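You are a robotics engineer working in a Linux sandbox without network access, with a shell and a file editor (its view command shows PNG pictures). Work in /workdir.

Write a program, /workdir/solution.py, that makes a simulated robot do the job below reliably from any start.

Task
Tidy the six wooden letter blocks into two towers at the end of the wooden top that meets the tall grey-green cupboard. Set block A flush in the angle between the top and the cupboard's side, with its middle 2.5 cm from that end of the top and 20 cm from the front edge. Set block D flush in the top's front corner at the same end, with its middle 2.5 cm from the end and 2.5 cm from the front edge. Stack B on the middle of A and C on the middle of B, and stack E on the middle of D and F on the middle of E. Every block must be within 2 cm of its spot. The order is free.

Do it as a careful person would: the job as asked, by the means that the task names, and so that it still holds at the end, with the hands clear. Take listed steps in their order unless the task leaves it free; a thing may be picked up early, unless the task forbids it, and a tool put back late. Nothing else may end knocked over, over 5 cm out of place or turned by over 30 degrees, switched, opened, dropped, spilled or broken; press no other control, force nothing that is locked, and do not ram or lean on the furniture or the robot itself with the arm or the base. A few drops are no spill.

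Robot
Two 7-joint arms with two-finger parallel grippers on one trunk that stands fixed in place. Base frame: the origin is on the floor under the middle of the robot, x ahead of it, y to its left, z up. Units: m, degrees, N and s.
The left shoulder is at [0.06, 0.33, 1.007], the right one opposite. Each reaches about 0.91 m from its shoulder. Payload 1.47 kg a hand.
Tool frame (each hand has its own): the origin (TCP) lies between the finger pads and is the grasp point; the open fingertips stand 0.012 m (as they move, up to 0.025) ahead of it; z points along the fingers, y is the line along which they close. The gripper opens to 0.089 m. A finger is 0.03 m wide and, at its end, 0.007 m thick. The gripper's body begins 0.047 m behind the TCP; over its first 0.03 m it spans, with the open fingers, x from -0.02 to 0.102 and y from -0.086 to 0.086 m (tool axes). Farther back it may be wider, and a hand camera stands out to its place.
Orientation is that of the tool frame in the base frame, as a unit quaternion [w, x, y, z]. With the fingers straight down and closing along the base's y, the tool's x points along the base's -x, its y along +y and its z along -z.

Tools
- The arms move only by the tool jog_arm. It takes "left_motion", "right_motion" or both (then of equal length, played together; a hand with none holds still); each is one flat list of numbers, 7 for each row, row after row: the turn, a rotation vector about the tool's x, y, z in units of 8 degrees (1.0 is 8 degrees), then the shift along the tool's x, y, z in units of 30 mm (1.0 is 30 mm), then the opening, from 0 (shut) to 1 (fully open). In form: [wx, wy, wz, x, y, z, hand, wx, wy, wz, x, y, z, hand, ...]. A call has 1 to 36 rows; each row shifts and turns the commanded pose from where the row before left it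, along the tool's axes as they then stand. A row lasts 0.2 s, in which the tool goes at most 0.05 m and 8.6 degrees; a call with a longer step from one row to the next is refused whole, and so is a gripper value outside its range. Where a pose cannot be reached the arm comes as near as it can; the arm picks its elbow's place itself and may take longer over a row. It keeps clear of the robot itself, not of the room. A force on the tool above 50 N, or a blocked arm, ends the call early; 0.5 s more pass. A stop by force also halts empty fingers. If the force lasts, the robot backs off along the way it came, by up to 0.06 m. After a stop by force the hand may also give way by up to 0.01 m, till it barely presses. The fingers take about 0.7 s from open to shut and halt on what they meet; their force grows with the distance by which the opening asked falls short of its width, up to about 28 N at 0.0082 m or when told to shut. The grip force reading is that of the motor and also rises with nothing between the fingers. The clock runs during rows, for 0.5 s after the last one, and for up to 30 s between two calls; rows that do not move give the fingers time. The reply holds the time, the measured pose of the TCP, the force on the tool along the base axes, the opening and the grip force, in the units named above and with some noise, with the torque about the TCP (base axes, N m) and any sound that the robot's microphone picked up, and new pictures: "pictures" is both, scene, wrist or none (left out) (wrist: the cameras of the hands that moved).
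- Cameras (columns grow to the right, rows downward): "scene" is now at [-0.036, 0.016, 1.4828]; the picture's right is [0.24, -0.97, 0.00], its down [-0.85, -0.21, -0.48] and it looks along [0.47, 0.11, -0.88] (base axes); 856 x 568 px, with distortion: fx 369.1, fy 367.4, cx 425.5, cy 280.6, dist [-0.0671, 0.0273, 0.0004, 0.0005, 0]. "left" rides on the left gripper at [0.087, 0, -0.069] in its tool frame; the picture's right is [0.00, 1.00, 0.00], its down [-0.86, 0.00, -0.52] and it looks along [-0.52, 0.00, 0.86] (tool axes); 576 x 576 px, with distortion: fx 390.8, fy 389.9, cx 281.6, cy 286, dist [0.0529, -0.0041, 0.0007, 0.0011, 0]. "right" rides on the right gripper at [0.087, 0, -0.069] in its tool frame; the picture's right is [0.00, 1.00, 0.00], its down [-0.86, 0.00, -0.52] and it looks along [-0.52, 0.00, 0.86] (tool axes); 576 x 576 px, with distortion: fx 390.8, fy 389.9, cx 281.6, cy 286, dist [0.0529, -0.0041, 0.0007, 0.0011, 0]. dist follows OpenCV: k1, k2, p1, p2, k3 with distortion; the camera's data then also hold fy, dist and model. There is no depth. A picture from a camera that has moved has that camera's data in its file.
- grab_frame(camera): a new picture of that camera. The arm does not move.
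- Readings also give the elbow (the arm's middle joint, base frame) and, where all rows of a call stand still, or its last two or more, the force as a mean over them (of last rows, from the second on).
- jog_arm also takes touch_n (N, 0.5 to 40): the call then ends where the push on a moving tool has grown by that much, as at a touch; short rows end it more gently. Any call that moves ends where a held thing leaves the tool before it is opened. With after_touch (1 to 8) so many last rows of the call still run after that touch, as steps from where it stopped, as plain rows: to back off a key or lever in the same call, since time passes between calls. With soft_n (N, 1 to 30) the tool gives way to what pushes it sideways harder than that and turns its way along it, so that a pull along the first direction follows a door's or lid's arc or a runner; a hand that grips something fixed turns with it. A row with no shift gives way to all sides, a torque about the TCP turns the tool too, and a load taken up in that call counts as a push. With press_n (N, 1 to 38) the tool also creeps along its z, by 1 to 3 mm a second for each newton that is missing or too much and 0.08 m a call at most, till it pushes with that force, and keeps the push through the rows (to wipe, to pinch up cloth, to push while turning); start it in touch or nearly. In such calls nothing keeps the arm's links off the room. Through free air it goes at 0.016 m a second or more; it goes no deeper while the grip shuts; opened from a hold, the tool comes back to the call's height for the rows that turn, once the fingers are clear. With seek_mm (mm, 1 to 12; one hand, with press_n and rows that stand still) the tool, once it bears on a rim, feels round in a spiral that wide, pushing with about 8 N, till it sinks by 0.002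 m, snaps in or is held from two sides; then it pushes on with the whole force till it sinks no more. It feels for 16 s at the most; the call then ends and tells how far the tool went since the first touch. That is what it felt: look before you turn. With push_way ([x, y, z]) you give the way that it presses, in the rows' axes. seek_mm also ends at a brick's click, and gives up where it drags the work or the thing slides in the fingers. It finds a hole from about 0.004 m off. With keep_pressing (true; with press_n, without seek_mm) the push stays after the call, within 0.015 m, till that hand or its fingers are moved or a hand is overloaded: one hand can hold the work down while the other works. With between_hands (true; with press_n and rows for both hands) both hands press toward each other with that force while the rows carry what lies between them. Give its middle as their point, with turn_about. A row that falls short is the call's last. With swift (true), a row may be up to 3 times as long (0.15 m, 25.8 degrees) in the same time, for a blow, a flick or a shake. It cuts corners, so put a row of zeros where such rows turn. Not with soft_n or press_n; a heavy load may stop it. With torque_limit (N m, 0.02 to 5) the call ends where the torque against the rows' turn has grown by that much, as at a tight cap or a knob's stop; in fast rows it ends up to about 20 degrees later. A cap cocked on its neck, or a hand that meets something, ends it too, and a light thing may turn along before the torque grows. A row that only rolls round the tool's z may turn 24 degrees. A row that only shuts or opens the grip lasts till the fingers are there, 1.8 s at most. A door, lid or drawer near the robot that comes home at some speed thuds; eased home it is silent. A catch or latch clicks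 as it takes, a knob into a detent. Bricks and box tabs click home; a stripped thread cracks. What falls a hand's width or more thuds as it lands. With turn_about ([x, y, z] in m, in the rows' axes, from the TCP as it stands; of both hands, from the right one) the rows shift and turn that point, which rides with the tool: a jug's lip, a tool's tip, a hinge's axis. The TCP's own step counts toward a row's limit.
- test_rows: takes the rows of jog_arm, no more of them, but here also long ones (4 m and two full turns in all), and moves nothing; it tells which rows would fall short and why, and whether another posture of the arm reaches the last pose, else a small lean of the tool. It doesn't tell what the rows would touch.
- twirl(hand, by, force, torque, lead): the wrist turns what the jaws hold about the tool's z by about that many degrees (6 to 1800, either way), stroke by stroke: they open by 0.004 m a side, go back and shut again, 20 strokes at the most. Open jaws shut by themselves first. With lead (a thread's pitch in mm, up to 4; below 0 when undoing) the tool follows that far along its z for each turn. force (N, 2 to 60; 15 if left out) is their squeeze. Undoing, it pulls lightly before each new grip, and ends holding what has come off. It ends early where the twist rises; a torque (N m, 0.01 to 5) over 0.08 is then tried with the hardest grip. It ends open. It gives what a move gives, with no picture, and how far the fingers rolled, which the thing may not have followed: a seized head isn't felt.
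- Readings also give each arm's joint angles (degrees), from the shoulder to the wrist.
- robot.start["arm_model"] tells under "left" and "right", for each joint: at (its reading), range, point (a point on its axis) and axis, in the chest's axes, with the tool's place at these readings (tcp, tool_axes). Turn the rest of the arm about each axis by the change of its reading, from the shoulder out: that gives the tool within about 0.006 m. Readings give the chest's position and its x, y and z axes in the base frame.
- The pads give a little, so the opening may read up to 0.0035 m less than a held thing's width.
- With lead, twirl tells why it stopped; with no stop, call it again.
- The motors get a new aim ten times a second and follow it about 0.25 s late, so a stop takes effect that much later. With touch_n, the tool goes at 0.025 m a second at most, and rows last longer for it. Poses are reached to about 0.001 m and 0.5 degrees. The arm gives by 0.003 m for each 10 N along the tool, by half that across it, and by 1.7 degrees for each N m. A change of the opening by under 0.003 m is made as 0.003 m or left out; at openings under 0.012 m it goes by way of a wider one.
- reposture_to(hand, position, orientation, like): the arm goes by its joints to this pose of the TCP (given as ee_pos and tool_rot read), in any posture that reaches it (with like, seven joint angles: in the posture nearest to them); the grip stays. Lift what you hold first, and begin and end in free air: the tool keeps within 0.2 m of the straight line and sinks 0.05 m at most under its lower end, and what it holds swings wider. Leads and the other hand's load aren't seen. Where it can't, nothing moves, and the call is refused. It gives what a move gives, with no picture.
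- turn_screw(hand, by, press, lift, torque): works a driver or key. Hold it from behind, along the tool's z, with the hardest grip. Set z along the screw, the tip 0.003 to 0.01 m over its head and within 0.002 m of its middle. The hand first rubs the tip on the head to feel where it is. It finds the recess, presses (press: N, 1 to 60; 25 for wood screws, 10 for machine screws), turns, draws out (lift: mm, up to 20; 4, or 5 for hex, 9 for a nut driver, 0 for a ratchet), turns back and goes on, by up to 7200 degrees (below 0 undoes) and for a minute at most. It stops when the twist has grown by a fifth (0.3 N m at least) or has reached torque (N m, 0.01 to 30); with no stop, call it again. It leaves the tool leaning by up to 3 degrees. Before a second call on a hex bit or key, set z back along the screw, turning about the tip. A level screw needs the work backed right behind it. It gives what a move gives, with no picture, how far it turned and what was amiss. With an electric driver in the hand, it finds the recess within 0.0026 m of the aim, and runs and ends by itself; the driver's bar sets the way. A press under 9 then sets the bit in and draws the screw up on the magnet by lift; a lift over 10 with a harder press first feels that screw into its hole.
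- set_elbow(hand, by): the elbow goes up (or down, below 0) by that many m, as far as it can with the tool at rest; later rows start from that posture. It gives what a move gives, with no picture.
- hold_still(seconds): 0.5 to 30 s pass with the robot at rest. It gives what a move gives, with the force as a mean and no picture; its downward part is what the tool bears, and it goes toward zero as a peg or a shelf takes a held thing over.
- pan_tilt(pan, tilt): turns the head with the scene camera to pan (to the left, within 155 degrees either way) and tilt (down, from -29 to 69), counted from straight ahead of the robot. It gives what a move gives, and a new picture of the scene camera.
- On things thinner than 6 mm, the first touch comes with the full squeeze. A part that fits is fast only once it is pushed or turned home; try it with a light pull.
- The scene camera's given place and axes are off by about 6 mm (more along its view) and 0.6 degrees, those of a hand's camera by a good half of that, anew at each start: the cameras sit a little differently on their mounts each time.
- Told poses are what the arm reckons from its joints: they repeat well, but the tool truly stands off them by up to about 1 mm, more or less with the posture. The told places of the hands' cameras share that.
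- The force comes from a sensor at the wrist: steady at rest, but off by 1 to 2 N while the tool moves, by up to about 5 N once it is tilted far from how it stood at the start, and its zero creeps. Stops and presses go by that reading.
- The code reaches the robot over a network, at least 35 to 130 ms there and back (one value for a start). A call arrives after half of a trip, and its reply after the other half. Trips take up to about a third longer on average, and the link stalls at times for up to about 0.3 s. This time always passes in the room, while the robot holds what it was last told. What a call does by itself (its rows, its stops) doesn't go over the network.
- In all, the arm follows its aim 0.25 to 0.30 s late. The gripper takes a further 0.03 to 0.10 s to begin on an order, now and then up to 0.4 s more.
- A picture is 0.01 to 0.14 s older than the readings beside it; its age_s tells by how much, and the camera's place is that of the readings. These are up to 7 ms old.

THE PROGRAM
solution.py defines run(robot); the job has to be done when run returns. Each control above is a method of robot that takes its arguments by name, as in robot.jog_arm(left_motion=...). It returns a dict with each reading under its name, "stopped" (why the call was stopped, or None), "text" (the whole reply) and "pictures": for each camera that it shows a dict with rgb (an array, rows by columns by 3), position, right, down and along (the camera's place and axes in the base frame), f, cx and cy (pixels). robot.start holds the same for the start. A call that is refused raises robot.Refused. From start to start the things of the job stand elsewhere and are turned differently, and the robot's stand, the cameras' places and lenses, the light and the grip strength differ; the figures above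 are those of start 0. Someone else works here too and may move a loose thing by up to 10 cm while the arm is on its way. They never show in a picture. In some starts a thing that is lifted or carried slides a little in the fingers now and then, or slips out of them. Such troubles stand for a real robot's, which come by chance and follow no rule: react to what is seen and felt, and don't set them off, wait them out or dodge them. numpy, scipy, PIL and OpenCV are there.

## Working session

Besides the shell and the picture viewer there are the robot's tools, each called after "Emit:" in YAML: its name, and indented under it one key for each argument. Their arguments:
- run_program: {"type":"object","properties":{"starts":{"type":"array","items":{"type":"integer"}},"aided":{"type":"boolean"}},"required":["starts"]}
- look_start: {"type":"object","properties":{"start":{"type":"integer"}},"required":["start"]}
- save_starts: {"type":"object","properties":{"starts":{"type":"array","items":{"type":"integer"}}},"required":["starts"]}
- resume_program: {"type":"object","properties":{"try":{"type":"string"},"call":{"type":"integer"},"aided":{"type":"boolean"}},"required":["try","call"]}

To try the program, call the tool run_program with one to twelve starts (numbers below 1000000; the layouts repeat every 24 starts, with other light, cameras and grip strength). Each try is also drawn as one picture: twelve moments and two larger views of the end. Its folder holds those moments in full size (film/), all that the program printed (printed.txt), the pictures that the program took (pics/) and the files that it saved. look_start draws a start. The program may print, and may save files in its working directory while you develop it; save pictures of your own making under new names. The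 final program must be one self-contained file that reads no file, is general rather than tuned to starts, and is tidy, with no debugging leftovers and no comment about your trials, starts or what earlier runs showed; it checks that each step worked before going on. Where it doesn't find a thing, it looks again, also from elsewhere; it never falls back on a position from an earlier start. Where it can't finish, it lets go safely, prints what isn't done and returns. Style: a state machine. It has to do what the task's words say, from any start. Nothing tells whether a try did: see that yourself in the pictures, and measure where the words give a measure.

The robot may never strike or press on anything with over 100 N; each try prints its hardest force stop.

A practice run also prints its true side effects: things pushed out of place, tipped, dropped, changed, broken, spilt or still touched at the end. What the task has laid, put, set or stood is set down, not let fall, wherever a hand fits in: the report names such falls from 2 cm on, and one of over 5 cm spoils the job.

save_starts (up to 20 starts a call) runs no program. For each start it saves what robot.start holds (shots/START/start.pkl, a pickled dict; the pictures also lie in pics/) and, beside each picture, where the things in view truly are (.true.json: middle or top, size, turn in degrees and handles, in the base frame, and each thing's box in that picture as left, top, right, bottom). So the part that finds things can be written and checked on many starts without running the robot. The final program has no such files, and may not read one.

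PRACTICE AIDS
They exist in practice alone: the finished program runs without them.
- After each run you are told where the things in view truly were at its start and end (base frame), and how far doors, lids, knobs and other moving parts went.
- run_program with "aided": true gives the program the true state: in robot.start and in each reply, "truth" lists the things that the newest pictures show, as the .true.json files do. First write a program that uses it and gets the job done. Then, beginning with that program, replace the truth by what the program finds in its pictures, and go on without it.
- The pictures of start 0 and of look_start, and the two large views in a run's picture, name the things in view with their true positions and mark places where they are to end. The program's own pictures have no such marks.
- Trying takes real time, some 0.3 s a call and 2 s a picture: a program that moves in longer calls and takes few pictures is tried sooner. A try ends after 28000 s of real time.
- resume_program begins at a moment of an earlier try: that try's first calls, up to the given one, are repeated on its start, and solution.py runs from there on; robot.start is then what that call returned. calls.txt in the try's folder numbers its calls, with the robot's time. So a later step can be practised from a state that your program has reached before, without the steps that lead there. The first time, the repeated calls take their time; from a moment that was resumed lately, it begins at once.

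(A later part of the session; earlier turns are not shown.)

```bash
cd /workdir && sed -n 1,520p solution.py
```

```text
"""Stack six letter blocks into two towers at the cupboard end of a wooden top.

The robot first measures the top, the cupboard, the blocks and the things around them, and
calibrates its hand cameras on the blocks' letters. A state machine then moves one block at a
time, looking before each grasp, before each set-down and after it. Every move is checked against
a model of the arm and the room. Lengths are in metres and angles in radians, in the base frame.
"""
import itertools
from collections import Counter
from contextlib import suppress
from dataclasses import dataclass, replace
from enum import Enum, auto
from functools import cached_property

import cv2
import numpy as np
from scipy import ndimage
from scipy.optimize import least_squares
from scipy.spatial.transform import Rotation

HANDS = ("left", "right")
DEG = np.pi / 180
UP = np.array([0.0, 0.0, 1.0])

SIDE = 0.04    # edge of a block
PANEL = 0.030  # edge of the coloured panel that bears the letter

# Each tower from the bottom up, with its middle's distance from the front edge and from the end.
TOWERS = {"ABC": (0.20, 0.025), "DEF": (0.025, 0.025)}
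LETTERS = "".join(TOWERS)
SUPPORTS = {upper: lower for tower in TOWERS for lower, upper in zip(tower, tower[1:])}


# ---------------------------------------------------------------------------- geometry

def turn(vector):
    """Rotation matrix of a rotation vector."""
    return cv2.Rodrigues(np.asarray(vector, float))[0]


def turn_of(matrix):
    """Rotation vector of a rotation matrix."""
    return Rotation.from_matrix(matrix).as_rotvec()


def yawed(angle):
    return turn(UP * angle)


def bearing(vector):
    return np.arctan2(vector[1], vector[0])


def wrap(angle, period=2 * np.pi):
    return (angle + period / 2) % period - period / 2


def length(vector):
    return np.linalg.norm(vector, axis=-1)


def first(things):
    """The first of these that is not None, or None."""
    return next(filter(None, things), None)


def lattice(*axes):
    """All combinations of the axes' values, as an array with one more dimension."""
    return np.stack(np.meshgrid(*axes, indexing="ij"), axis=-1)


def box_distance(points, centre, axes, half):
    """Signed distance of points from a box."""
    excess = np.abs((points - centre) @ axes) - half
    return length(np.maximum(excess, 0)) + np.minimum(excess.max(axis=-1), 0)


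@dataclass
class Block:
    centre: np.ndarray
    yaw: float

    @property
    def axes(self):
        return yawed(self.yaw)

    @property
    def top(self):
        return self.centre[2] + SIDE / 2

    @property
    def sides(self):
        """The same block four times, with each of its sides as +x."""
        return [replace(self, yaw=self.yaw + k * np.pi / 2) for k in range(4)]

    def apart(self, other):
        """The level distance between two blocks' middles."""
        return length((self.centre - other.centre)[:2])

    def above(self, other):
        return self.top > other.top + SIDE / 2 and self.apart(other) < SIDE

    def overlaps(self, other):
        return length(self.centre - other.centre) < 0.75 * SIDE

    def facing(self, heading):
        """The same block, with its yaw taken from the side that faces most nearly this way."""
        return Block(self.centre, heading + wrap(self.yaw - heading, np.pi / 2))

    def differs(self, other):
        return (length(self.centre - other.centre) > 0.006
                or abs(wrap(self.yaw - other.yaw, np.pi / 2)) > 5 * DEG)


# ---------------------------------------------------------------------------- pictures

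class View:
    """A picture with its camera. `mount` corrects the told camera: a shift and a turn."""

    def __init__(self, camera, picture, mount):
        self.camera, self.picture, self.mount = camera, picture, mount
        self.rgb = picture["rgb"].astype(np.float32)
        self.focal = np.array([picture["f"], picture.get("fy", picture["f"])])
        self.middle = np.array([picture["cx"], picture["cy"]])
        self.dist = np.asarray(picture.get("dist", np.zeros(5)), float)
        told = np.column_stack([picture[axis] for axis in ("right", "down", "along")])
        self.told_axes = Rotation.from_matrix(told).as_matrix()

    @property
    def position(self):
        return self.picture["position"] + self.told_axes @ self.mount[:3]

    @property
    def axes(self):
        return self.told_axes @ turn(self.mount[3:])

    @cached_property
    def hues(self):
        """Brightness, blueness and greenness, from the colours' logarithms."""
        return np.log(self.rgb + 10) @ np.float32([[1 / 3] * 3, [-1, 0, 1], [-0.7, 1.4, -0.7]]).T

    @cached_property
    def warmth(self):
        """Red over blue: high on wood, in light and shade alike."""
        return -self.hues[..., 1]

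    @cached_property
    def usable(self):
        """1 where the picture shows the room, 0 on and next to the black fingers in its lower half."""
        dark = cv2.blur(self.rgb.max(axis=2), (7, 7)) < 0.4 * np.percentile(self.rgb, 75)
        dark[:round(self.middle[1] + 0.05 * self.focal[1])] = False
        dark = cv2.morphologyEx(dark.astype(np.uint8), cv2.MORPH_OPEN, np.ones((9, 9)))
        return 1 - cv2.dilate(dark, np.ones((13, 13))).astype(np.float32)

    def project(self, points):
        """Pixels of points; far outside the picture for those out of view."""
        local = (points - self.position) @ self.axes
        depth = np.maximum(local[..., 2], 1e-3)
        x, y = (np.clip(local[..., i] / depth, -3, 3) for i in (0, 1))
        k1, k2, p1, p2, k3 = self.dist
        r2 = np.minimum(x * x + y * y, 3.0)
        gain = 1 + r2 * (k1 + r2 * (k2 + r2 * k3))
        bent = np.stack([x * gain + 2 * p1 * x * y + p2 * (r2 + 2 * x * x),
                         y * gain + 2 * p2 * x * y + p1 * (r2 + 2 * y * y)], axis=-1)
        return np.where(local[..., 2:] > 1e-3, bent * self.focal + self.middle, -1e3)

    def sample(self, points, image=None):
        """The picture (or an image like it) at points; zero outside it."""
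        image = self.rgb if image is None else image
        pixels = self.project(points).astype(np.float32)
        values = cv2.remap(image, pixels.reshape(pixels.shape[0], -1, 2), None, cv2.INTER_LINEAR)
        return values.reshape(points.shape[:-1] + image.shape[2:])

    def shows(self, middle):
        """Whether a block with this middle is in the picture, clear of the fingers."""
        return self.sample(middle + lattice(*[(-SIDE / 2, SIDE / 2)] * 3), self.usable).min() > 0.99

    def lift(self, pixels, height):
        """The points at this height that the pixels show."""
        ideal = cv2.undistortPoints(((pixels - self.middle) / self.focal).reshape(-1, 1, 2),
                                    np.eye(3), self.dist)[:, 0]
        rays = np.column_stack([ideal, np.ones(len(ideal))]) @ self.axes.T
        return self.position + rays * ((height - self.position[2]) / rays[:, 2:])


def flat_grid(x, y, height):
    return lattice(x, y, [height])[:, :, 0]


# ---------------------------------------------------------------------------- letters

def arc(x, y, rx, ry, start, end):
    angles = np.linspace(start, end, 14) * DEG
    return list(zip(x + rx * np.cos(angles), y + ry * np.sin(angles)))


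# The letters' strokes in mm from the panel's middle, x to the right and y up.
STROKES = {
    "A": [[(-10.6, -14), (0, 14), (10.2, -14)], [(-6, -4), (6, -4)]],
    "B": [[(-8, -14), (-8, 14)], [(-7, 10), *arc(2.5, 5.2, 4.6, 4.8, 90, -90), (-7, 0.4)],
          [*arc(3, -4.8, 5.5, 5.2, 90, -90), (-7, -10)]],
    "C": [arc(0.7, 0, 9.6, 10.7, 41, 322)],
    "D": [[(-8.2, -14), (-8.2, 14)], [(-7, 10), *arc(0.6, 0, 8.2, 10, 90, -90), (-7, -10)]],
    "E": [[(-7, -14), (-7, 14)], [(-7, 10.2), (7.7, 10.2)], [(-7, 0.1), (6.6, 0.1)],
          [(-7, -10.2), (8.4, -10.2)]],
    "F": [[(-6.2, -14), (-6.2, 14)], [(-6, 10.2), (7.1, 10.2)], [(-6, -1.2), (6.7, -1.2)]],
}
STROKE_WIDTH, LETTER_HEIGHT = 4.6, 25.0
FACE_MM = np.arange(-18.0, 18.5)
FACE = flat_grid(FACE_MM / 1000, FACE_MM / 1000, 0.0)  # sample points on a block's face
IN_PANEL = (np.abs(FACE[..., :2]).max(axis=-1) < PANEL / 2 - 0.0015).ravel()


def fine_pattern(image):
    """An image without its grain and without the slow changes that shadows make."""
    return (cv2.GaussianBlur(image, (0, 0), 0.9, borderType=cv2.BORDER_REPLICATE)
            - cv2.GaussianBlur(image, (0, 0), 3.0, borderType=cv2.BORDER_REPLICATE))


def draw_face(strokes):
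    """Two images on FACE: the panel and the letter."""
    fine = lattice(*[np.arange(-18.4, 18.5, 0.2)] * 2)
    ink = np.zeros(fine.shape[:2], np.uint8)
    for stroke in strokes:
        corners = np.round((np.array(stroke)[:, ::-1] + 18.4) * 5).astype(np.int32)
        cv2.polylines(ink, [corners], False, 1, round(STROKE_WIDTH * 5))
    ink[np.abs(fine[..., 1]) > LETTER_HEIGHT / 2] = 0
    panel = np.abs(fine).max(axis=-1) < PANEL * 500
    return [ndimage.gaussian_filter(layer.astype(np.float32), 3)[2::5, 2::5] for layer in (panel, ink)]


def orthonormal(images):
    """Columns that hold what each image adds to those before it."""
    basis, scales = np.linalg.qr(np.column_stack([image.ravel() for image in images]))
    return (basis * np.sign(np.diag(scales))).astype(np.float32)


FACES = {letter: draw_face(strokes) for letter, strokes in STROKES.items()}
PATTERNS = {letter: orthonormal(map(fine_pattern, face)) for letter, face in FACES.items()}
READINGS = list(itertools.product(LETTERS, range(4)))  # a letter, and its quarter turns
# For the first search, on every other point: even or sloping light, then each reading's patterns.
SLOPES = [FACE[::2, ::2, 0] ** i * FACE[::2, ::2, 1] ** j for i, j in ((0, 0), (1, 0), (0, 1), (1, 1))]
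COARSE_PATTERNS = np.column_stack([orthonormal(SLOPES)] + [
    orthonormal(SLOPES + [np.rot90(image, k)[::2, ::2] for image in FACES[letter]])[:, -2:]
    for letter, k in READINGS])


@dataclass
class Sighting:
    """A letter panel seen on a block's top."""
    letter: str
    block: Block
    pixel: np.ndarray
    size: float        # apparent size over the true size
    below: float       # how far the panel lies below the camera
    quality: float     # share of the face's contrast that panel and letter explain
    legibility: float  # how well the inside of the panel matches the letter
    ink: float         # the letter's contrast over the panel's

    @property
    def faint(self):
        """Only F, which is white on cream, stands out so little from its panel."""
        return self.ink < 0.3

    @property
    def clear(self):
        legible = self.legibility > 0.55 or self.quality > 0.8 if self.faint else self.legibility > 0.8
        return (legible and self.faint == (self.letter == "F") and self.quality > 0.65
                and abs(self.size - 1) < min(0.025 + 0.008 / self.below, 0.1))


def face_pattern(view, height, x, y, yaw, size=1.0):
    colours = view.sample(size * FACE @ yawed(yaw).T + [x, y, height], view.hues)
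    return fine_pattern(colours).reshape(-1, 3)


def legibility(face, letter):
    panel, ink = PATTERNS[letter].T
    paleness = (face - np.outer(panel, panel @ face))[IN_PANEL] @ [1, 0.5, 0]
    return paleness @ ink[IN_PANEL] / (length(paleness) * length(ink[IN_PANEL]) + 1e-9)


def fit_panel(view, height, letter, guess):
    """Align a letter's pattern with the picture, from a guess of x, y and yaw."""
    basis = PATTERNS[letter]
    unit = np.array([0.001, 0.001, 0.05, 0.05])

    def misfit(pose):
        face = face_pattern(view, height, *pose)
        return (face - basis @ (basis.T @ face)).ravel() / (np.linalg.norm(face) + 0.01)

    pose = np.array([*guess, 1.0])
    for _ in range(12):
        slopes = np.column_stack([misfit(pose + step) - misfit(pose - step)
                                  for step in np.diag(0.25 * unit)]) / 0.5
        change = np.clip(np.linalg.lstsq(slopes, -misfit(pose), rcond=None)[0], -1.5, 1.5)
        pose += change * unit
        if np.abs(change).max() < 0.02:
            break
    face, middle = face_pattern(view, height, *pose), np.array([*pose[:2], height])
    panel, ink = length(basis.T @ face)
    return Sighting(letter, Block(middle - UP * SIDE / 2, wrap(pose[2])), view.project(middle), pose[3],
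                    below=view.position[2] - height,
                    quality=(panel ** 2 + ink ** 2) / (np.sum(face ** 2) + 0.01),
                    legibility=legibility(face, letter), ink=ink / (panel + 1e-9))


def read_panel(view, height, spot):
    """The letter panel that best fits the picture within a few mm of a spot, or None."""
    span, size = np.arange(-28, 29) / 1000, len(FACE_MM)
    patch = flat_grid(span, span, 0.0)
    yaws = np.arange(0, 90, 7.5) * DEG
    hues = view.sample(np.array([patch @ yawed(yaw).T for yaw in yaws]) + [*spot, height], view.hues)
    windows = np.lib.stride_tricks.sliding_window_view(
        hues - hues.mean(axis=(0, 1, 2)), (size, size), axis=(1, 2))[..., ::2, ::2]
    windows = windows.reshape(*windows.shape[:4], -1)
    parts = np.sum((windows @ COARSE_PATTERNS) ** 2, axis=3)
    contrast = np.einsum("...ck,...ck->...", windows, windows) - parts[..., :len(SLOPES)].sum(axis=-1)
    scores = (parts[..., len(SLOPES)::2] + parts[..., len(SLOPES) + 1::2]) / (contrast[..., None] + 0.1)
    if scores.max() < 0.4:
        return None
    yaw, i, j, reading = np.unravel_index(scores.argmax(), scores.shape)
    letter, k = READINGS[reading]
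    offset = yawed(yaws[yaw]) @ patch[i + size // 2, j + size // 2]
    seen = fit_panel(view, height, letter, (*(spot + offset[:2]), yaws[yaw] + k * np.pi / 2))
    # A faint letter hardly counts beside the panel's rim, so read it again without the rim.
    poses = [(*seen.block.centre[:2], seen.block.yaw + k * np.pi / 2) for k in range(4)]
    faces = [face_pattern(view, height, *pose, seen.size) for pose in poses]
    readings = [(letter, k) for letter, k in READINGS if (letter == "F") == seen.faint]
    letter, k = max(readings, key=lambda reading: legibility(faces[reading[1]], reading[0]))
    return seen if (letter, k) == (seen.letter, 0) else fit_panel(view, height, letter, poses[k])


def find_panels(view, height, middle, reach):
    """The letter panels that lie at this height within `reach` of `middle`."""
    step = 0.002
    span = np.arange(-reach - 0.03, reach + 0.03, step)
    grid = flat_grid(middle[0] + span, middle[1] + span, height)
    blue = np.log(np.maximum(view.sample(grid)[..., 2], 50))
    radius = length(lattice(*[np.arange(-15, 16) * step] * 2))
    disc, ring = radius < 0.014, (radius > 0.022) & (radius < 0.03)
    paler = cv2.filter2D(blue, -1, disc / disc.sum() - ring / ring.sum())
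    peaks = np.argwhere((paler == ndimage.maximum_filter(paler, 11)) & (paler > 0.15))
    peaks = sorted(map(tuple, peaks), key=lambda peak: -paler[peak])[:24]
    seen = (read_panel(view, height, grid[peak][:2]) for peak in peaks)
    return [sighting for sighting in seen if sighting and sighting.clear]


# ---------------------------------------------------------------------------- tumbled blocks

# A block has its letter on the top and, upright, on the side at that letter's foot. The rest is bare.
SIDE_FACE = np.array([[0.0, 0, 1], [1, 0, 0], [0, 1, 0]])  # right, up and outward on the side at +x


def square_scores(views, grid, step):
    """For each point of a level grid, how well the pictures show a bare face there, square to the
    grid: the strength of its four edges, less the detail between them."""
    out, span = round((SIDE / 2 - 0.0009) / step), round(0.028 / step) | 1
    edges, detail, count = np.zeros((2, 2, *grid.shape[:2])), 0.0, 0.5
    for view in views:
        usable = view.sample(grid, view.usable) > 0.99
        shown = ndimage.minimum_filter(usable, 2 * span - 3, mode="constant")
        hues = view.sample(grid, view.hues) * np.float32([1, 1.5, 3])
        for axis, order in enumerate([(1, 0, 0), (0, 1, 0)]):
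            rise = ndimage.gaussian_filter(hues, (0.0012 / step, 0.0012 / step, 0), order) * 0.003 / step
            edge = length(ndimage.uniform_filter1d(rise, span, 1 - axis))
            edge = edge / np.sqrt(1 + edge / 0.2)
            edges[axis] += shown * [np.roll(edge, out, axis), np.roll(edge, -out, axis)]
            detail += shown * ndimage.uniform_filter(np.abs(rise[..., 0]), span)
        count += shown
    return (edges.prod(axis=(0, 1)) ** 0.25 - detail) / count


def find_bare_top(views, middle, reach, possible=lambda centres: True):
    """The block, at the level of `middle` and within reach of it, whose outline shows best; or None."""
    best = Block(middle, 0.0)
    for step, yaws in ((0.0015, np.arange(-45, 45, 6)), (0.0005, np.arange(-4, 5))):
        span, found = np.arange(-reach - 0.027, reach + 0.027, step), []
        for yaw in best.yaw + yaws * DEG:
            centres = flat_grid(span, span, 0.0) @ yawed(yaw).T + best.centre
            scores = square_scores(views, centres + UP * SIDE / 2, step) * possible(centres)
            found.append((scores.max(), Block(centres.reshape(-1, 3)[scores.argmax()], yaw)))
        score, best = max(found, key=lambda candidate: candidate[0])
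        reach = 0.003
    return best if score > 0.085 else None


def read_side(views, side, letter):
    """What the pictures show on a block's side at +x: how squarely they face it, whether it bears
    this letter, and by how many quarter turns the letter is off upright."""
    axes, middle = side.axes @ SIDE_FACE, side.centre + side.axes[:, 0] * SIDE / 2

    def squareness(view):
        way = view.position - middle
        return way @ axes[:, 2] / length(way) * view.sample(FACE @ axes.T + middle, view.usable).min()

    view, shares, readings = max(views, key=squareness), [], []
    for k, x, y in itertools.product(range(4), *[(-0.0015, 0, 0.0015)] * 2):
        points = (FACE @ yawed(k * np.pi / 2).T + [x, y, 0]) @ axes.T + middle
        face = fine_pattern(view.sample(points, view.hues)).reshape(-1, 3)
        shares.append(np.sum((PATTERNS[letter].T @ face) ** 2) / (np.sum(face ** 2) + 0.01))
        readings.append((legibility(face, letter), k))
    return squareness(view), squareness(view) > 0.2 and max(shares) > 0.42, max(readings)[1]


def is_side_of(view, seen, block):
    """Whether a block seen by its top letter is only this block's side: aslant, the two look alike."""
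    outward = np.array([side.axes[:, 0] for side in block.sides])
    middles = block.centre + outward * SIDE / 2
    as_tops = view.lift(view.project(middles), seen.top)
    facing = np.sum((view.position - middles) * outward, axis=1) > 0
    return (facing & (length((as_tops - seen.centre)[:, :2]) < 0.012)).any()


def recognise(view, block, letter):
    """A block whose top shows no letter, by a side letter or its outline near this place; or None."""
    if any(read_side([view], side, letter)[1] for side in block.sides):
        return block
    outline = find_bare_top([view], block.centre, 0.01)
    return outline if outline is None or outline.differs(block) else block


def side_to_turn_up(views, block, letter, letter_on_top):
    """The bearing of the side that should be the block's top, or None if it stands right. With a
    letter on top, the block's own y must point to that letter's head."""
    found = [(side.yaw, *read_side(views, side, letter)) for side in block.sides]
    lettered = {yaw: turns for yaw, _, shown, turns in found if shown}
    if letter_on_top:
        (head, head_faced, *_), (foot, foot_faced, *_) = found[1], found[3]
        foot_bare = foot not in lettered and foot_faced > 0.35
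        return head if head in lettered or foot_bare and head_faced < 0.3 else None
    for yaw, turns in lettered.items():  # of two, the true top has the other at its letter's foot
        if any(abs(wrap(other - yaw - turns * np.pi / 2)) < DEG for other in lettered):
            return yaw
    return next(iter(lettered), min(found, key=lambda side: side[1])[0])


# ---------------------------------------------------------------------------- the room

CELL = 0.01
MAP_LOW, MAP_HIGH = np.array([-0.02, 0.0, 0.0]), np.array([0.56, 0.90, 0.13])


class Room:
    """What is known of the furniture. The top's own frame has its origin at the front corner next
    to the cupboard, x into the depth and y away from the cupboard."""

    def __init__(self, corner, yaw):
        self.corner, self.yaw = np.array(corner, float), yaw
        self.cupboard_front = 0.0  # until it is measured, the cupboard may be as deep as the top
        self.gaps = None           # distance from the other things on the top, cell by cell

    @property
    def height(self):
        return self.corner[2]

    def to_base(self, points):
        return np.asarray(points, float) @ yawed(self.yaw).T + self.corner

    def to_top(self, points):
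        return (points - self.corner) @ yawed(self.yaw)

    def spot(self, letter):
        """Where a block's middle is to end."""
        tower = next(tower for tower in TOWERS if letter in tower)
        return self.to_base([*TOWERS[tower], SIDE * (tower.index(letter) + 0.5)])

    def distance(self, points):
        """Distance of points from the top, the cupboard and the other things on the top."""
        local = self.to_top(points)
        x, y, z = local.T
        cupboard = np.hypot(np.maximum(self.cupboard_front - x, 0), np.maximum(y, 0))
        return np.min([z, cupboard, self.clutter_distance(local)], axis=0)

    def clutter_distance(self, local):
        inside = np.clip(local, MAP_LOW, MAP_HIGH)
        beyond = length(local - inside)
        if self.gaps is None:
            return beyond
        cells = (inside - MAP_LOW) / CELL
        gap = ndimage.map_coordinates(self.gaps, cells.T, order=1, mode="nearest")
        return np.hypot(np.maximum(gap, 0), beyond) + np.minimum(gap, 0)


def find_height(pairs):
    """The height of the level plane on which pairs of pictures agree best, or None."""
    def detail(view):
        grey = np.log(view.rgb.mean(axis=2) + 10)
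        band = cv2.GaussianBlur(grey, (0, 0), 1.5) - cv2.GaussianBlur(grey, (0, 0), 5)
        return view.usable * band / (np.sqrt(cv2.GaussianBlur(band * band, (0, 0), 8)) + 0.004)

    heights = np.arange(0.55, min(before.position[2] for before, _ in pairs) - 0.15, 0.004)
    agreement = np.zeros(len(heights))
    for before, after in pairs:
        rows, columns = before.rgb.shape[:2]
        pixels = lattice(np.arange(2, columns, 4), np.arange(2, rows, 4)).reshape(-1, 2)
        here, there = detail(before)[pixels[:, 1], pixels[:, 0]], detail(after)
        rays = before.lift(pixels, before.position[2] - 1) - before.position
        for i, height in enumerate(heights):
            points = before.position + rays * (before.position[2] - height)
            agreement[i] += np.mean(here * after.sample(points, there)) / len(pairs)
    return heights[agreement.argmax()] if agreement.max() - np.median(agreement) > 0.02 else None


def corner_scores(wood, step):
    """For each point of a level map of wood, how much it is like the top's right front corner:
    an edge along the front, an edge along the end, and wood on the inner side alone."""
    def share(depths, sideways):
        (near, far), (right, left) = np.round(np.array([depths, sideways]) / step).astype(int)
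        mean = cv2.blur(wood, (left - right, far - near), anchor=(0, 0))
        return np.roll(mean, (-near, -right), axis=(0, 1))

    front = share((0, 0.016), (0, 0.36)) - share((-0.016, 0), (0, 0.36))
    end = share((0, 0.14), (0, 0.016)) - share((0, 0.14), (-0.016, 0))
    inner, *outer = (share(depths, sideways) for depths in ((0, 0.14), (-0.1, 0))
                     for sideways in ((0, 0.2), (-0.2, 0)))
    return np.cbrt(np.prod(np.maximum([front, end, inner - np.max(outer, axis=0)], 0), axis=0))


def rough_corner(view, height):
```

```bash
cd /workdir && sed -n 520,1150p solution.py
```

```text
def rough_corner(view, height):
    """Roughly, the front corner at which the wooden top ends on the right, as a Room; or None."""
    warmth = cv2.blur(view.warmth, (3, 3))
    wood = np.interp(warmth, np.percentile(warmth, [65, 96]), [0, 1]).astype(np.float32)
    step, best, room = 0.004, 0.5, None
    for yaw in np.arange(-15, 16, 3) * DEG:
        grid = flat_grid(np.arange(0.1, 1.1, step), np.arange(-0.7, 0.8, step), height) @ yawed(yaw).T
        scores = corner_scores(view.sample(grid, wood), step)
        if scores.max() > best:
            best, room = scores.max(), Room(grid.reshape(-1, 3)[scores.argmax()], yaw)
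    return room


def find_cupboard_front(view, room):
    """How far behind the top's front edge the grey-green doors give way to the cupboard's side."""
    depths = np.arange(-0.08, 0.3, 0.002)
    side = room.to_base(lattice(depths, [0.0], np.arange(0.05, 0.25, 0.005))[:, 0])
    colours = np.log(view.sample(side) + 10)
    redness = np.median(colours[..., 0] - colours[..., 1], axis=1)
    rise = ndimage.correlate1d(redness, np.repeat([-1 / 20, 1 / 20], 20), mode="nearest")
    return max(depths[rise.argmax()] - 0.01, 0.0) if rise.max() > 0.02 else None


def map_clutter(views, room, blocks):
    """For each cell above the top, its distance from things other than these blocks. A cell
    counts as taken unless some picture shows bare wood, or a block, through it."""
    cells = room.to_base(lattice(*[np.arange(low, high + CELL / 2, CELL)
                                   for low, high in zip(MAP_LOW, MAP_HIGH)]))
    taken = np.ones(cells.shape[:3], bool)
    for view in views:
        top = cells[3:, 1:, 0]
        on_top = view.sample(top, view.warmth)[view.sample(top, view.usable) > 0.99]
        if len(on_top) < 200:
            continue
        wood = cv2.blur(view.warmth, (3, 3)) > 0.82 * np.percentile(on_top, 70) - 0.1
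        clear_to = 2 * wood * view.usable  # how far each pixel's ray is known to run free
        for block in sorted(blocks, key=lambda block: -length(block.centre - view.position)):
            outline = view.project(block.centre + 1.35 * BLOCK_HULL @ block.axes.T)
            if outline.min() > -500:
                cv2.fillConvexPoly(clear_to, cv2.convexHull(outline.astype(np.int32)),
                                   length(block.centre - view.position) + SIDE)
        doubt = 1 if view.camera in HANDS else 9  # in pixels; the head's camera is not calibrated
        clear_to = cv2.erode(clear_to, None, iterations=doubt)
        taken &= view.sample(cells, clear_to) < length(cells - view.position)
    # Near the edges, floor and cupboard show through the air: there only what has a foot counts.
    taken[:5] = taken[:, :4] = False
    for rim in (taken[:10], taken[:, :11]):
        rim[:] = np.logical_and.accumulate(rim, axis=2)
    solid = ndimage.binary_opening(taken, np.ones((2, 2, 2)))
    # Things at the back may have wooden lids, which look like the top: fill in over and behind them.
    back = round((0.28 - MAP_LOW[0]) / CELL)
    solid[back:] = np.logical_or.accumulate(ndimage.maximum_filter(solid[back:], (1, 1, 5)), axis=0)
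    return ndimage.distance_transform_edt(~solid) * CELL - CELL / 2


def agreed_blocks(records, height):
    """For each letter, the block on which its sightings agree best, as the cameras now see them."""
    places = {}
    for view, sighting in records:
        again = read_panel(view, height + SIDE, view.lift(sighting.pixel[None], height + SIDE)[0, :2])
        if again and again.clear:
            places.setdefault(again.letter, []).append(again.block)
    return {letter: min(blocks, key=lambda block: sum(map(block.apart, blocks)))
            for letter, blocks in places.items()}


def edge_points(view, room, axis, stations):
    """Points where the wood begins, across the front edge (axis 0) or the end (axis 1). A fourth
    column holds each point's likely error, which grows as the view gets far and flat."""
    if room.to_top(view.position)[axis] < 0.04:
        return np.empty((0, 4))  # from outside, the top's own rim would show as wood too
    strips = flat_grid(stations, np.arange(-0.05, 0.06, 0.0004), 0.0)
    strips = room.to_base(strips if axis else strips[..., [1, 0, 2]])
    woodiness = view.sample(strips, view.warmth + view.hues[..., 0])  # warmer or brighter
    rise = ndimage.gaussian_filter(woodiness, (1, 3), order=(0, 1))
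    rise *= ndimage.minimum_filter(view.sample(strips, view.usable), (9, 25)) > 0.99
    points = strips[np.arange(len(stations)), rise.argmax(axis=1)][rise.max(axis=1) > 0.03]
    errors = 0.0003 + 0.003 * length(points - view.position) ** 2 / (view.position[2] - room.height)
    return np.column_stack([points, errors])


def fit_edges(views, room):
    """The Room that fits the top's two edges in these views, or None if they show too little."""
    front = np.vstack([edge_points(view, room, 0, np.arange(0.02, 0.5, 0.005)) for view in views])
    end = np.vstack([edge_points(view, room, 1, np.arange(0.03, 0.2, 0.003)) for view in views])
    if min(len(front), len(end)) < 15:
        return None

    def candidate(values):
        return Room([*values[:2], room.height], values[2])

    def misfit(values):
        return np.concatenate([candidate(values).to_top(points[:, :3])[:, axis] / points[:, 3]
                               for axis, points in enumerate((front, end))])

    values = [*room.corner[:2], room.yaw]
    for loss in ("soft_l1", "cauchy"):
        values = least_squares(misfit, values, loss=loss, f_scale=0.7).x
    on_line = np.abs(misfit(values)) < 2
    shares = on_line[:len(front)].mean(), on_line[len(front):].mean()
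    return candidate(values) if min(shares) > 0.5 else None


def calibrate(records, mounts, height):
    """Correct the cameras' mounts in place, so that their sightings of the letters agree.
    `records` holds (view, sighting) pairs. Returns the top's height and the misfit in pixels."""
    square = flat_grid([-PANEL / 2, PANEL / 2], [-PANEL / 2, PANEL / 2], 0.0).reshape(-1, 3)
    first_seen = {seen.letter: seen.block for _, seen in reversed(records)}
    letters, cameras = list(first_seen), list(mounts)
    pixels = [view.project(seen.block.centre + UP * SIDE / 2 + seen.size * square @ seen.block.axes.T)
              for view, seen in records]
    spread = np.tile([0.004, 0.004, 0.005] + [0.4 * DEG] * 3, len(cameras))

    def misfit(values):
        for camera, mount in zip(cameras, (values[1:1 + len(spread)] * spread).reshape(-1, 6)):
            mounts[camera][:] = mount
        places = dict(zip(letters, values[1 + len(spread):].reshape(-1, 3)))
        errors = []
        for (view, seen), found in zip(records, pixels):
            x, y, yaw = places[seen.letter]
            yaw = seen.block.yaw + wrap(yaw - seen.block.yaw, np.pi / 2)
            error = view.project(square @ yawed(yaw).T + [x, y, values[0] + SIDE]) - found
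            errors += [error.mean(axis=0), 0.3 * (error - error.mean(axis=0)).ravel()]
        return np.r_[np.concatenate(errors), 0.3 * values[1:1 + len(spread)]]

    values = np.concatenate([[height], np.concatenate([mounts[c] for c in cameras]) / spread]
                            + [[*first_seen[l].centre[:2], first_seen[l].yaw] for l in letters])
    for loss in ("soft_l1", "cauchy"):
        values = least_squares(misfit, values, loss=loss, f_scale=1.0, x_scale="jac", max_nfev=40).x
    errors = misfit(values)[:-len(spread)].reshape(-1, 10)[:, :2]
    return values[0], np.median(length(errors))


# ---------------------------------------------------------------------------- arms and routes

ROW_SHIFT, ROW_TURN, MAX_ROWS = 0.03, 8 * DEG, 36
FULL_OPENING = 0.089
EASY_ROLL = 145 * DEG  # the wrist rolls this far either way in any posture
UPRIGHT_REACH = 0.48   # with the hand hanging this far from the shoulder, the upper arm stands upright
CLEARANCE = 0.002  # least gap between the padded model of the arm and anything else
LEEWAY = np.array([[0.006], [0.03]])  # the gaps kept while travelling: to the room, to blocks
DETOUR_RISES = np.array([0.0, 0.03, 0.06, 0.1, 0.14])
INLAND = (0.14, 0.13, 0.0)  # a block may slip: it is carried this far from the top's front and end


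@dataclass
class Pose:
    """A tool pose with level jaws. The camera's side faces `heading`; the wrist leans that way."""
    position: np.ndarray
    heading: float
    lean: float = 0.0

    @property
    def axes(self):
        return yawed(self.heading) @ turn([0, self.lean, 0]) @ np.diag([1.0, -1.0, -1.0])

    @property
    def facing(self):
        return np.array([np.cos(self.heading), np.sin(self.heading), 0.0])

    def shifted(self, by):
        return replace(self, position=self.position + by)

    def at_height(self, z):
        return self.shifted(UP * (z - self.position[2]))


def between(start, end, step=ROW_SHIFT):
    """The poses, one for each row, that lead from start to end."""
    shift, spin, tip = end.position - start.position, end.heading - start.heading, end.lean - start.lean
    count = int(np.ceil(max(length(shift) / step, np.hypot(spin, tip) / ROW_TURN) - 1e-6))
    return [Pose(start.position + shift * t, start.heading + spin * t, start.lean + tip * t)
            for t in np.arange(1, count + 1) / max(count, 1)]


def fingertip_reach(opening):
    return np.interp(opening, [0.04, 0.062, FULL_OPENING], [0.0245, 0.021, 0.012])


def hand_spheres(opening):
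    """The hand as spheres (x, y, z, radius) in the tool frame; all but the fingers are padded."""
    tip, half = fingertip_reach(opening), opening / 2
    one_side = [(x, half + 0.0035, tip - back, 0.004)
                for x in (-0.012, 0, 0.012) for back in (0.004, 0.012)]
    one_side += [(x, half + 0.007, tip - back, 0.008)
                 for x in (-0.009, 0.009) for back in (0.02, 0.032, 0.044)]
    one_side += [(0, half + 0.008, tip - 0.058, 0.021), (0, half + 0.03, -0.07, 0.018),  # linkage
                 (0.004, 0.028, -0.072, 0.03), (0, 0.014, -0.11, 0.04), (0, 0.014, -0.14, 0.042),
                 (0, 0.015, -0.17, 0.044), (0, 0, -0.21, 0.048), (0, 0.008, -0.25, 0.05),  # wrist
                 (-0.052, 0.012, -0.089, 0.011), (-0.052, 0.012, -0.116, 0.011),  # box on the back
                 (0.093, 0.006, -0.079, 0.023), (0.06, 0, -0.11, 0.014)]  # camera and its strut
    return np.vstack([one_side, np.array(one_side) * [1, -1, 1, 1]])


# The forearm as spheres: along it from the wrist, along the wrist's bending axis, padded radius.
FOREARM = np.array([(0, 0.022, 0.05), (0, -0.05, 0.052), (-0.04, -0.06, 0.04), (-0.07, -0.054, 0.04),
                    (-0.1, -0.036, 0.042), (-0.14, 0, 0.054), (-0.2, 0, 0.054), (-0.26, 0, 0.06),
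                    (-0.34, 0, 0.15)])
# A held block as points on its edges, a little inside so that it may rest on its support.
BLOCK_HULL = lattice(*[np.linspace(-1, 1, 3) * (SIDE / 2 - 0.003)] * 3).reshape(-1, 3)


@dataclass
class Route:
    """A checked chain of poses, and the arm's state at its end."""
    poses: list
    end: Pose
    joints: np.ndarray


class Arm:
    """One arm's kinematics, and where its hand was last reported."""

    def __init__(self, hand, start):
        model = start["arm_model"][hand]
        chest, origin = np.array(start["chest axes"]).T, np.array(start["chest position"])
        self.hand = hand
        self.reference = np.radians(model["at"])
        self.limits = np.radians(model["range"]).T + [[6 * DEG], [-6 * DEG]]
        self.pivots = np.array(model["point"]) @ chest.T + origin
        self.hinges = np.array(model["axis"]) @ chest.T
        self.hinges /= length(self.hinges)[:, None]
        self.tcp = chest @ model["tcp"] + origin
        self.tool_axes = chest @ np.array(model["tool_axes"]).T
        self.shoulder, elbow, wrist = self.pivots[[0, 3, 4]]
        self.span = length(elbow - self.shoulder) + length(wrist - elbow) - 0.012
        self.wrist_back = (self.tcp - wrist) @ self.tool_axes[:, 2]
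        self.wrist_aside = length(np.cross(self.tcp - wrist, self.tool_axes[:, 2]))
        self.read(start)
        picture = start["pictures"][hand]
        self.eye = (picture["position"] - self.pose.position) @ self.axes
        self.gaze = (picture["along"] - 0.2 * picture["down"]) @ self.axes  # clear of the fingers

    def read(self, reply):
        w, *xyz = reply[f"{self.hand}_tool_rot"]
        self.axes = Rotation.from_quat([*xyz, w]).as_matrix()
        self.pose = Pose(np.array(reply[f"{self.hand}_ee_pos"]),
                         heading=np.arctan2(self.axes[0, 1], -self.axes[1, 1]),
                         lean=np.arctan2(-self.axes[2, 0], -self.axes[2, 2]))
        self.joints = np.radians(reply[f"{self.hand}_joint angles"])
        self.width = reply[f"{self.hand}_grip_width"]

    @property
    def here(self):
        return Route([], self.pose, self.joints)

    @property
    def holds_block(self):
        return SIDE - 0.0045 < self.width < SIDE * np.sqrt(2)

    def chain(self, joints):
        """The TCP, the tool's axes, and each joint's pivot and hinge."""
        axes, origin = np.eye(3), np.zeros(3)
        pivots, hinges = np.empty((7, 3)), np.empty((7, 3))
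        for i, angle in enumerate(joints - self.reference):
            pivots[i], hinges[i] = axes @ self.pivots[i] + origin, axes @ self.hinges[i]
            axes = axes @ turn(self.hinges[i] * angle)
            origin = pivots[i] - axes @ self.pivots[i]
        return axes @ self.tcp + origin, axes @ self.tool_axes, pivots, hinges

    def reaches(self, pose, slack=0.0):
        along = pose.axes[:, 2]
        way = pose.position - self.wrist_back * along - self.shoulder
        return np.hypot(way @ along, length(np.cross(way, along)) - self.wrist_aside) < self.span + slack

    def step(self, joints, pose):
        """The joints at a nearby pose, by the least motion, and the forearm's spheres; or None."""
        goal_axes = pose.axes
        for _ in range(8):
            tcp, axes, pivots, hinges = self.chain(joints)
            error = np.r_[pose.position - tcp, 0.3 * turn_of(goal_axes @ axes.T)]
            if length(error) < 0.001:
                break
            slopes = np.vstack([np.cross(hinges, tcp - pivots).T, 0.3 * hinges.T])
            joints = joints + slopes.T @ np.linalg.solve(slopes @ slopes.T + 1e-5 * np.eye(6), error)
        else:
            return None
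        forward = hinges[4] * np.sign(hinges[4] @ (pivots[4] - pivots[3]))
        return joints, pivots[4] + FOREARM[:, :2] @ np.array([forward, hinges[5]])

    def homeward(self, point):
        """The level direction from a point to the shoulder."""
        way = (self.shoulder - point) * [1, 1, 0]
        return way / length(way)

    def roll(self, point, heading):
        """How far the wrist is rolled from the middle of its range, where the camera's side
        faces away from the shoulder."""
        return wrap(heading - bearing(point - self.shoulder))

    def hanging_at(self, place):
        """A pose with the fingers straight down, and the wrist rolled much as it is now."""
< truncated lines 293-339 >
... or (before.joints, None)
        if forearm is None:
            return None
        allowed = np.minimum(self.room.distance(forearm) - FOREARM[:, 2] - 0.001, CLEARANCE) - self.slack
        play = (4 if self.slack else 1) * DEG
        low, high = np.minimum(self.arm.limits[0], joints), np.maximum(self.arm.limits[1], joints)
        for pose in poses:
            joints, forearm = self.arm.step(joints, pose) or (joints, None)
            if (forearm is None or (joints < low - play).any() or (joints > high + play).any()
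                    or (self.room.distance(forearm) - FOREARM[:, 2] < allowed).any()):
                return None
        return Route(poses, last, joints)

    def above(self, pose, rise):
        """A pose this much higher, drawn back toward the shoulder as far as needed; or None."""
        if rise < 0.001:
            return pose
        home = self.arm.homeward(pose.position)
        raised = (pose.shifted(UP * rise + home * back) for back in np.arange(0, rise + 0.03, 0.02))
        return first(filter(self.fits, raised))

    def ways(self, start, end):
        """Pairs of places to pass between two poses, the best first. The wrist turns from the one
        to the other; near the top's front edge it has the most room for that."""
        ends = self.room.to_top(np.array([start.position, end.position]))
        sideways = np.clip(self.room.to_top(self.arm.shoulder)[1], 0.2, 0.42)
        inland, inside, outside = (self.room.to_base([(depth, sideways, 0)] * 2)
                                   for depth in (INLAND[0], 0.07, -0.06))
        if self.loaded:
            return self.room.to_base(np.maximum(ends, INLAND)), inland, (), inside
        return (), inside, outside

    def travel(self, before, goal):
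        """A route to the goal that stays as low as it can, turning the wrist whichever way works."""
        if not self.fits(goal):
            return None
        start = before.end
        short = wrap(goal.heading - start.heading)
        low, high = sorted([start.position[2], goal.position[2]])
        for way, z in itertools.product(self.ways(start, goal), (low, *high + DETOUR_RISES)):
            for spin in (short, short - np.copysign(2 * np.pi, short)):
                end = replace(goal, heading=start.heading + spin)
                stops = [self.above(pose, z - pose.position[2]) for pose in (start, end)]
                if all(stops):
                    via = [Pose(place, stop.heading, stop.lean * self.loaded).at_height(stop.position[2])
                           for place, stop in zip(way, stops)]
                    route = self.straight(before, stops[0], *via, stops[1], end, leeway=LEEWAY)
                    if route:
                        return route
        return None


# ---------------------------------------------------------------------------- planning a move

LEANS = np.array([0, 13, 26, 33, 40, -13, -26, -38]) * DEG
TWISTS = np.array([0, *np.outer(np.arange(4, 33, 4), [1, -1]).ravel()]) * DEG
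FINGER_RISE = SIDE + 0.008  # takes the fingers just over the other blocks
CARRY_RISE = SIDE + 0.028   # the same for a held block, which may slide down in the fingers
NEARLY_DOWN = 0.007        # the last stretch above a support, which is made slowly
LOOK_RISE = 0.075


@dataclass(eq=False)
class Grip:
    """How a block sits in the hand: the lean at which it is level, its middle in the tool, and
    how far it is turned from square to the jaws."""
    lean: float
    offset: np.ndarray
    askew: float = 0.0

    @classmethod
    def leaning(cls, lean, askew=0.0):
        """The deepest grip at this lean that keeps the fingertips off the block's support."""
        lowest = fingertip_reach(SIDE) * np.cos(lean) + 0.016 * abs(np.sin(lean))
        return cls(lean, np.array([0, 0, (lowest + 0.006 - SIDE / 2) / np.cos(lean)]), askew)

    @property
    def width(self):
        return SIDE * (np.cos(self.askew) + abs(np.sin(self.askew)))

    @property
    def opening(self):
        return self.width + (0.012 if self.askew else 0.02)

    def pose(self, block):
        """The tool's pose on a block, with the camera's side toward the block's own x."""
        pose = Pose(block.centre, block.yaw + self.askew, self.lean)
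        return pose.shifted(-pose.axes @ self.offset)


GRIPS = [Grip.leaning(lean) for lean in LEANS]
# Only for fetching a block out of a tight place: grips by its upright edges, and low fingertip grips.
FETCHING_GRIPS = [
    *(Grip.leaning(lean, askew * DEG) for lean in LEANS for askew in (45, 28, -28)),
    *(Grip(lean * DEG, np.array([0, 0, depth]), askew * DEG)
      for lean, depth in ((40, 0.027), (-38, 0.027), (-50, 0.016),
                          (-50, 0.027), (-58, 0.027), (-66, 0.027))
      for askew in (0, 14, -14, 28, -28, 45))]
# Pairs of grips that differ by a quarter turn: taking with one and setting with the other tips a block.
TIPPING_GRIPS = [[Grip(lean * DEG, np.array([0, 0, 0.022])) for lean in pair]
                 for pair in ((40, -50), (-50, 40), (33, -57), (-57, 33))]


@dataclass
class Move:
    """One block's way from `source` to `target`. The camera is over their sides at +x."""
    letter: str
    arm: Arm
    grip: Grip
    source: Block
    release: Grip
    target: Block

    def turns(self, block):
        """Where this move leaves a block that stands at its source."""
        return Block(self.target.centre, block.yaw + self.target.yaw - self.source.yaw)

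    def like(self, other):
        return ((self.letter, self.arm, self.grip) == (other.letter, other.arm, other.grip)
                and abs(wrap(self.source.yaw - other.source.yaw)) < 20 * DEG
                and not self.source.differs(other.source))


def facing_like(pose, other):
    """The pose with its heading unwound to lie nearest the other's."""
    return replace(pose, heading=other.heading + wrap(pose.heading - other.heading))


def entries(grasp):
    """The poses from which open fingers go straight to a grasp: from above, or along the fingers."""
    return grasp.shifted(UP * FINGER_RISE), grasp.shifted(-grasp.axes[:, 2] * 0.055)


class Planner:
    """Chooses the arm, the grip and the routes for moving one block among the others."""

    def __init__(self, arms, busy, room, blocks, letter, failed, slack=0.0):
        self.arms, self.busy, self.room, self.slack = arms, busy, room, slack
        self.letter, self.failed = letter, failed
        self.others = [block for name, block in blocks.items() if name != letter]
        self.takings = {}  # the routes onto the block that have been sought

    def empty(self, arm, grip, *also):
        return Pilot(arm, self.room, [*self.others, *also], grip.opening, slack=self.slack)

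    def loaded(self, arm, grip):
        return Pilot(arm, self.room, self.others, grip.width, grip, self.slack)

    # The legs of a move. Each continues a route, and gives None where there is no way.

    def to_block(self, arm, before, grip, block):
        """To a place over the block from which the camera sees it and the fingers can go around it."""
        pilot, grasp = self.empty(arm, grip, block), grip.pose(block)
        for entry in filter(pilot.fits, entries(grasp)):
            lookout = pilot.above(entry, LOOK_RISE - (entry.position - grasp.position)[2])
            route = lookout and pilot.travel(before, lookout)
            if route and self.onto_block(arm, route, grip, block):
                return route
        return None

    def onto_block(self, arm, before, grip, block):
        pilot, grasp = self.empty(arm, grip, block), facing_like(grip.pose(block), before.end)
        return first(pilot.straight(before, entry, grasp) for entry in entries(grasp))

    def lift(self, arm, before, grip):
        """Take the block up to carrying height, first drawing it out from under anything over it."""
        pilot, pose = self.loaded(arm, grip), before.end
        rise = self.room.height + SIDE / 2 + CARRY_RISE - (pose.position + pose.axes @ grip.offset)[2]
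        for up, back in ((0.012, 0), (0.008, 0.03), (0.004, 0.03), (0.004, 0.06)):
            out = pose.shifted(UP * up + pose.facing * np.copysign(back, pose.lean))
            lifted = pilot.above(out, rise - up)
            route = lifted and pilot.straight(before, out, lifted)
            if route:
                return route
        return None

    def to_target(self, arm, before, grip, target):
        """Lift the block, and bring it to where the camera sees the support under it."""
        pilot, pose = self.loaded(arm, grip), grip.pose(target)
        eye = pose.position + pose.axes @ arm.eye - target.centre
        slope = (eye[2] + SIDE / 2) / max(eye @ pose.facing - SIDE / 2, 0.01)
        hover = pilot.above(pose, np.clip(SIDE * slope + 0.004, SIDE, 0.07) if slope < 2 else SIDE)
        lift = hover and self.lift(arm, before, grip)
        carry = lift and pilot.travel(lift, hover)
        return carry and replace(carry, poses=lift.poses + carry.poses)

    def onto_target(self, arm, before, grip, target):
        """To just above the support, with the block level."""
        pose = facing_like(grip.pose(target), before.end)
        return self.loaded(arm, grip).straight(before, pose.shifted(UP * 0.016),
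                                               pose.shifted(UP * NEARLY_DOWN))

    def off_block(self, arm, before, grip, block):
        """Take the open fingers off a block, upward or else sideways, to where it can be seen."""
        pilot, pose = self.empty(arm, grip, block), before.end
        for way in (UP * FINGER_RISE, pose.facing * 0.045 + UP * 0.012):
            lookout = pilot.above(pose.shifted(way), LOOK_RISE - way[2])
            route = lookout and pilot.straight(before, pose.shifted(way), lookout)
            if route:
                return route
        return None

    def rehearse_taking(self, arm, grip, block):
        key = arm, grip, block.yaw, *block.centre
        if key not in self.takings:
            route = self.to_block(arm, arm.here, grip, block)
            route = route and self.onto_block(arm, route, grip, block)
            self.takings[key] = route if route and self.lift(arm, route, grip) else None
        return self.takings[key]

    def rehearse_setting(self, arm, before, grip, target):
        """The route that carries the block to its target, if it can be set down there; or None."""
        carry = self.to_target(arm, before, grip, target)
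        route = carry and self.onto_target(arm, carry, grip, target)
        route = route and self.empty(arm, grip).straight(route, route.end.shifted(-UP * NEARLY_DOWN))
        return route and self.off_block(arm, route, grip, target) and carry

    # The choices, each with a cost.

    def tightness(self, arm, grip, block):
        """A cost for the hand's nearness to other things at a block; None where it doesn't fit."""
        pilot, pose = self.empty(arm, grip), grip.pose(block)
        if not pilot.fits(pose):
            return None
        centres = pilot.spheres[:, :3] @ pose.axes.T + pose.position
        off_support = centres[:, 2] - pilot.spheres[:, 3] > block.centre[2] - SIDE / 2 + 0.016
        return 200 * max(0.012 - pilot.gaps(pose)[:, off_support].min(), 0)

    def grasps(self, arm, grip, sides):
        costs = [(self.tightness(arm, grip, side), side) for side in sides]
        return [(cost, side) for cost, side in costs if cost is not None]

    def settings(self, arm, grip, target, twists):
        """Ways to set a block on a target: square to it, or twisted where the reach needs that."""
        found = []
        for twist in twists:
            corner_out = SIDE / 2 * (np.cos(twist) + abs(np.sin(twist)))
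            off_end = max(corner_out + 0.001 - self.room.to_top(target.centre)[1], 0)
            centre = target.centre + yawed(self.room.yaw) @ [0, off_end, 0]
            for side in Block(centre, target.yaw + twist).sides:
                cost = self.tightness(arm, grip, side)
                if cost is not None:
                    found.append((cost + abs(twist) / DEG, side))
            if len(found) >= 8:
                break
        return sorted(found, key=lambda choice: choice[0])

    def exposure(self, carry):
        """A cost for carrying a block long, high or near the front edge."""
        depth, _, height = self.room.to_top(np.array([pose.position for pose in carry.poses])).T
        return np.sum(height * INLAND[0] / np.clip(depth, 0.03, INLAND[0]))

    def best_that_works(self, options):
        """Of (cost, Move) pairs, the best of the few cheapest that can be made all the way; or None."""
        failures, working = Counter(), []
        for cost, move in sorted(options, key=lambda option: option[0]):
            setting = move.arm, move.release, move.target.yaw, *move.target.centre
            if len(working) == 6 or failures[setting] >= 2 or any(map(move.like, self.failed)):
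                continue
            taken = self.rehearse_taking(move.arm, move.grip, move.source)
            carry = taken and self.rehearse_setting(move.arm, taken, move.release, move.target)
            if carry:
                working.append((cost + self.exposure(carry), move))
            elif taken:
                failures[setting] += 1
        return min(working, key=lambda option: option[0])[1] if working else None

    def options(self, arm, grip, grasps, release, settings):
        """A (cost, Move) pair for each of these grasps with each of these settings."""
        beside_cupboard = self.room.to_top(arm.shoulder)[1] < 0
        base = (2 * abs(grip.lean) + (grip.lean < 0) + 2 * bool(grip.askew)
                + (arm is not self.busy) + 0.5 * beside_cupboard)
        for (cost_a, a), (cost_b, b) in itertools.product(grasps, settings):
            spin = abs(arm.roll(a.centre, a.yaw) - arm.roll(b.centre, b.yaw))
            yield base + cost_a + cost_b + 0.4 * spin, Move(self.letter, arm, grip, a, release, b)

    def can_take(self, source, grips):
        return any(self.rehearse_taking(arm, grip, side) for grip in grips for arm in self.arms
                   for _, side in self.grasps(arm, grip, source.sides))

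    def plan(self, source, target, twists=(0.0,), grips=GRIPS, suits=lambda move: True):
        """The cheapest Move from source to target that suits and works, or None."""
        options = []
        for arm, grip in itertools.product(self.arms, grips):
            grasps = self.grasps(arm, grip, source.sides)
            if grasps:
                settings = self.settings(arm, grip, target, twists)
                options += self.options(arm, grip, grasps, grip, settings)
        return self.best_that_works(option for option in options if suits(option[1]))

    def free_places(self, source, target):
        """Roomy places on the top, clear of the towers, the handiest first."""
        depths, sideways = np.arange(0.07, 0.25, 0.03), np.arange(0.13, 0.5, 0.03)
```

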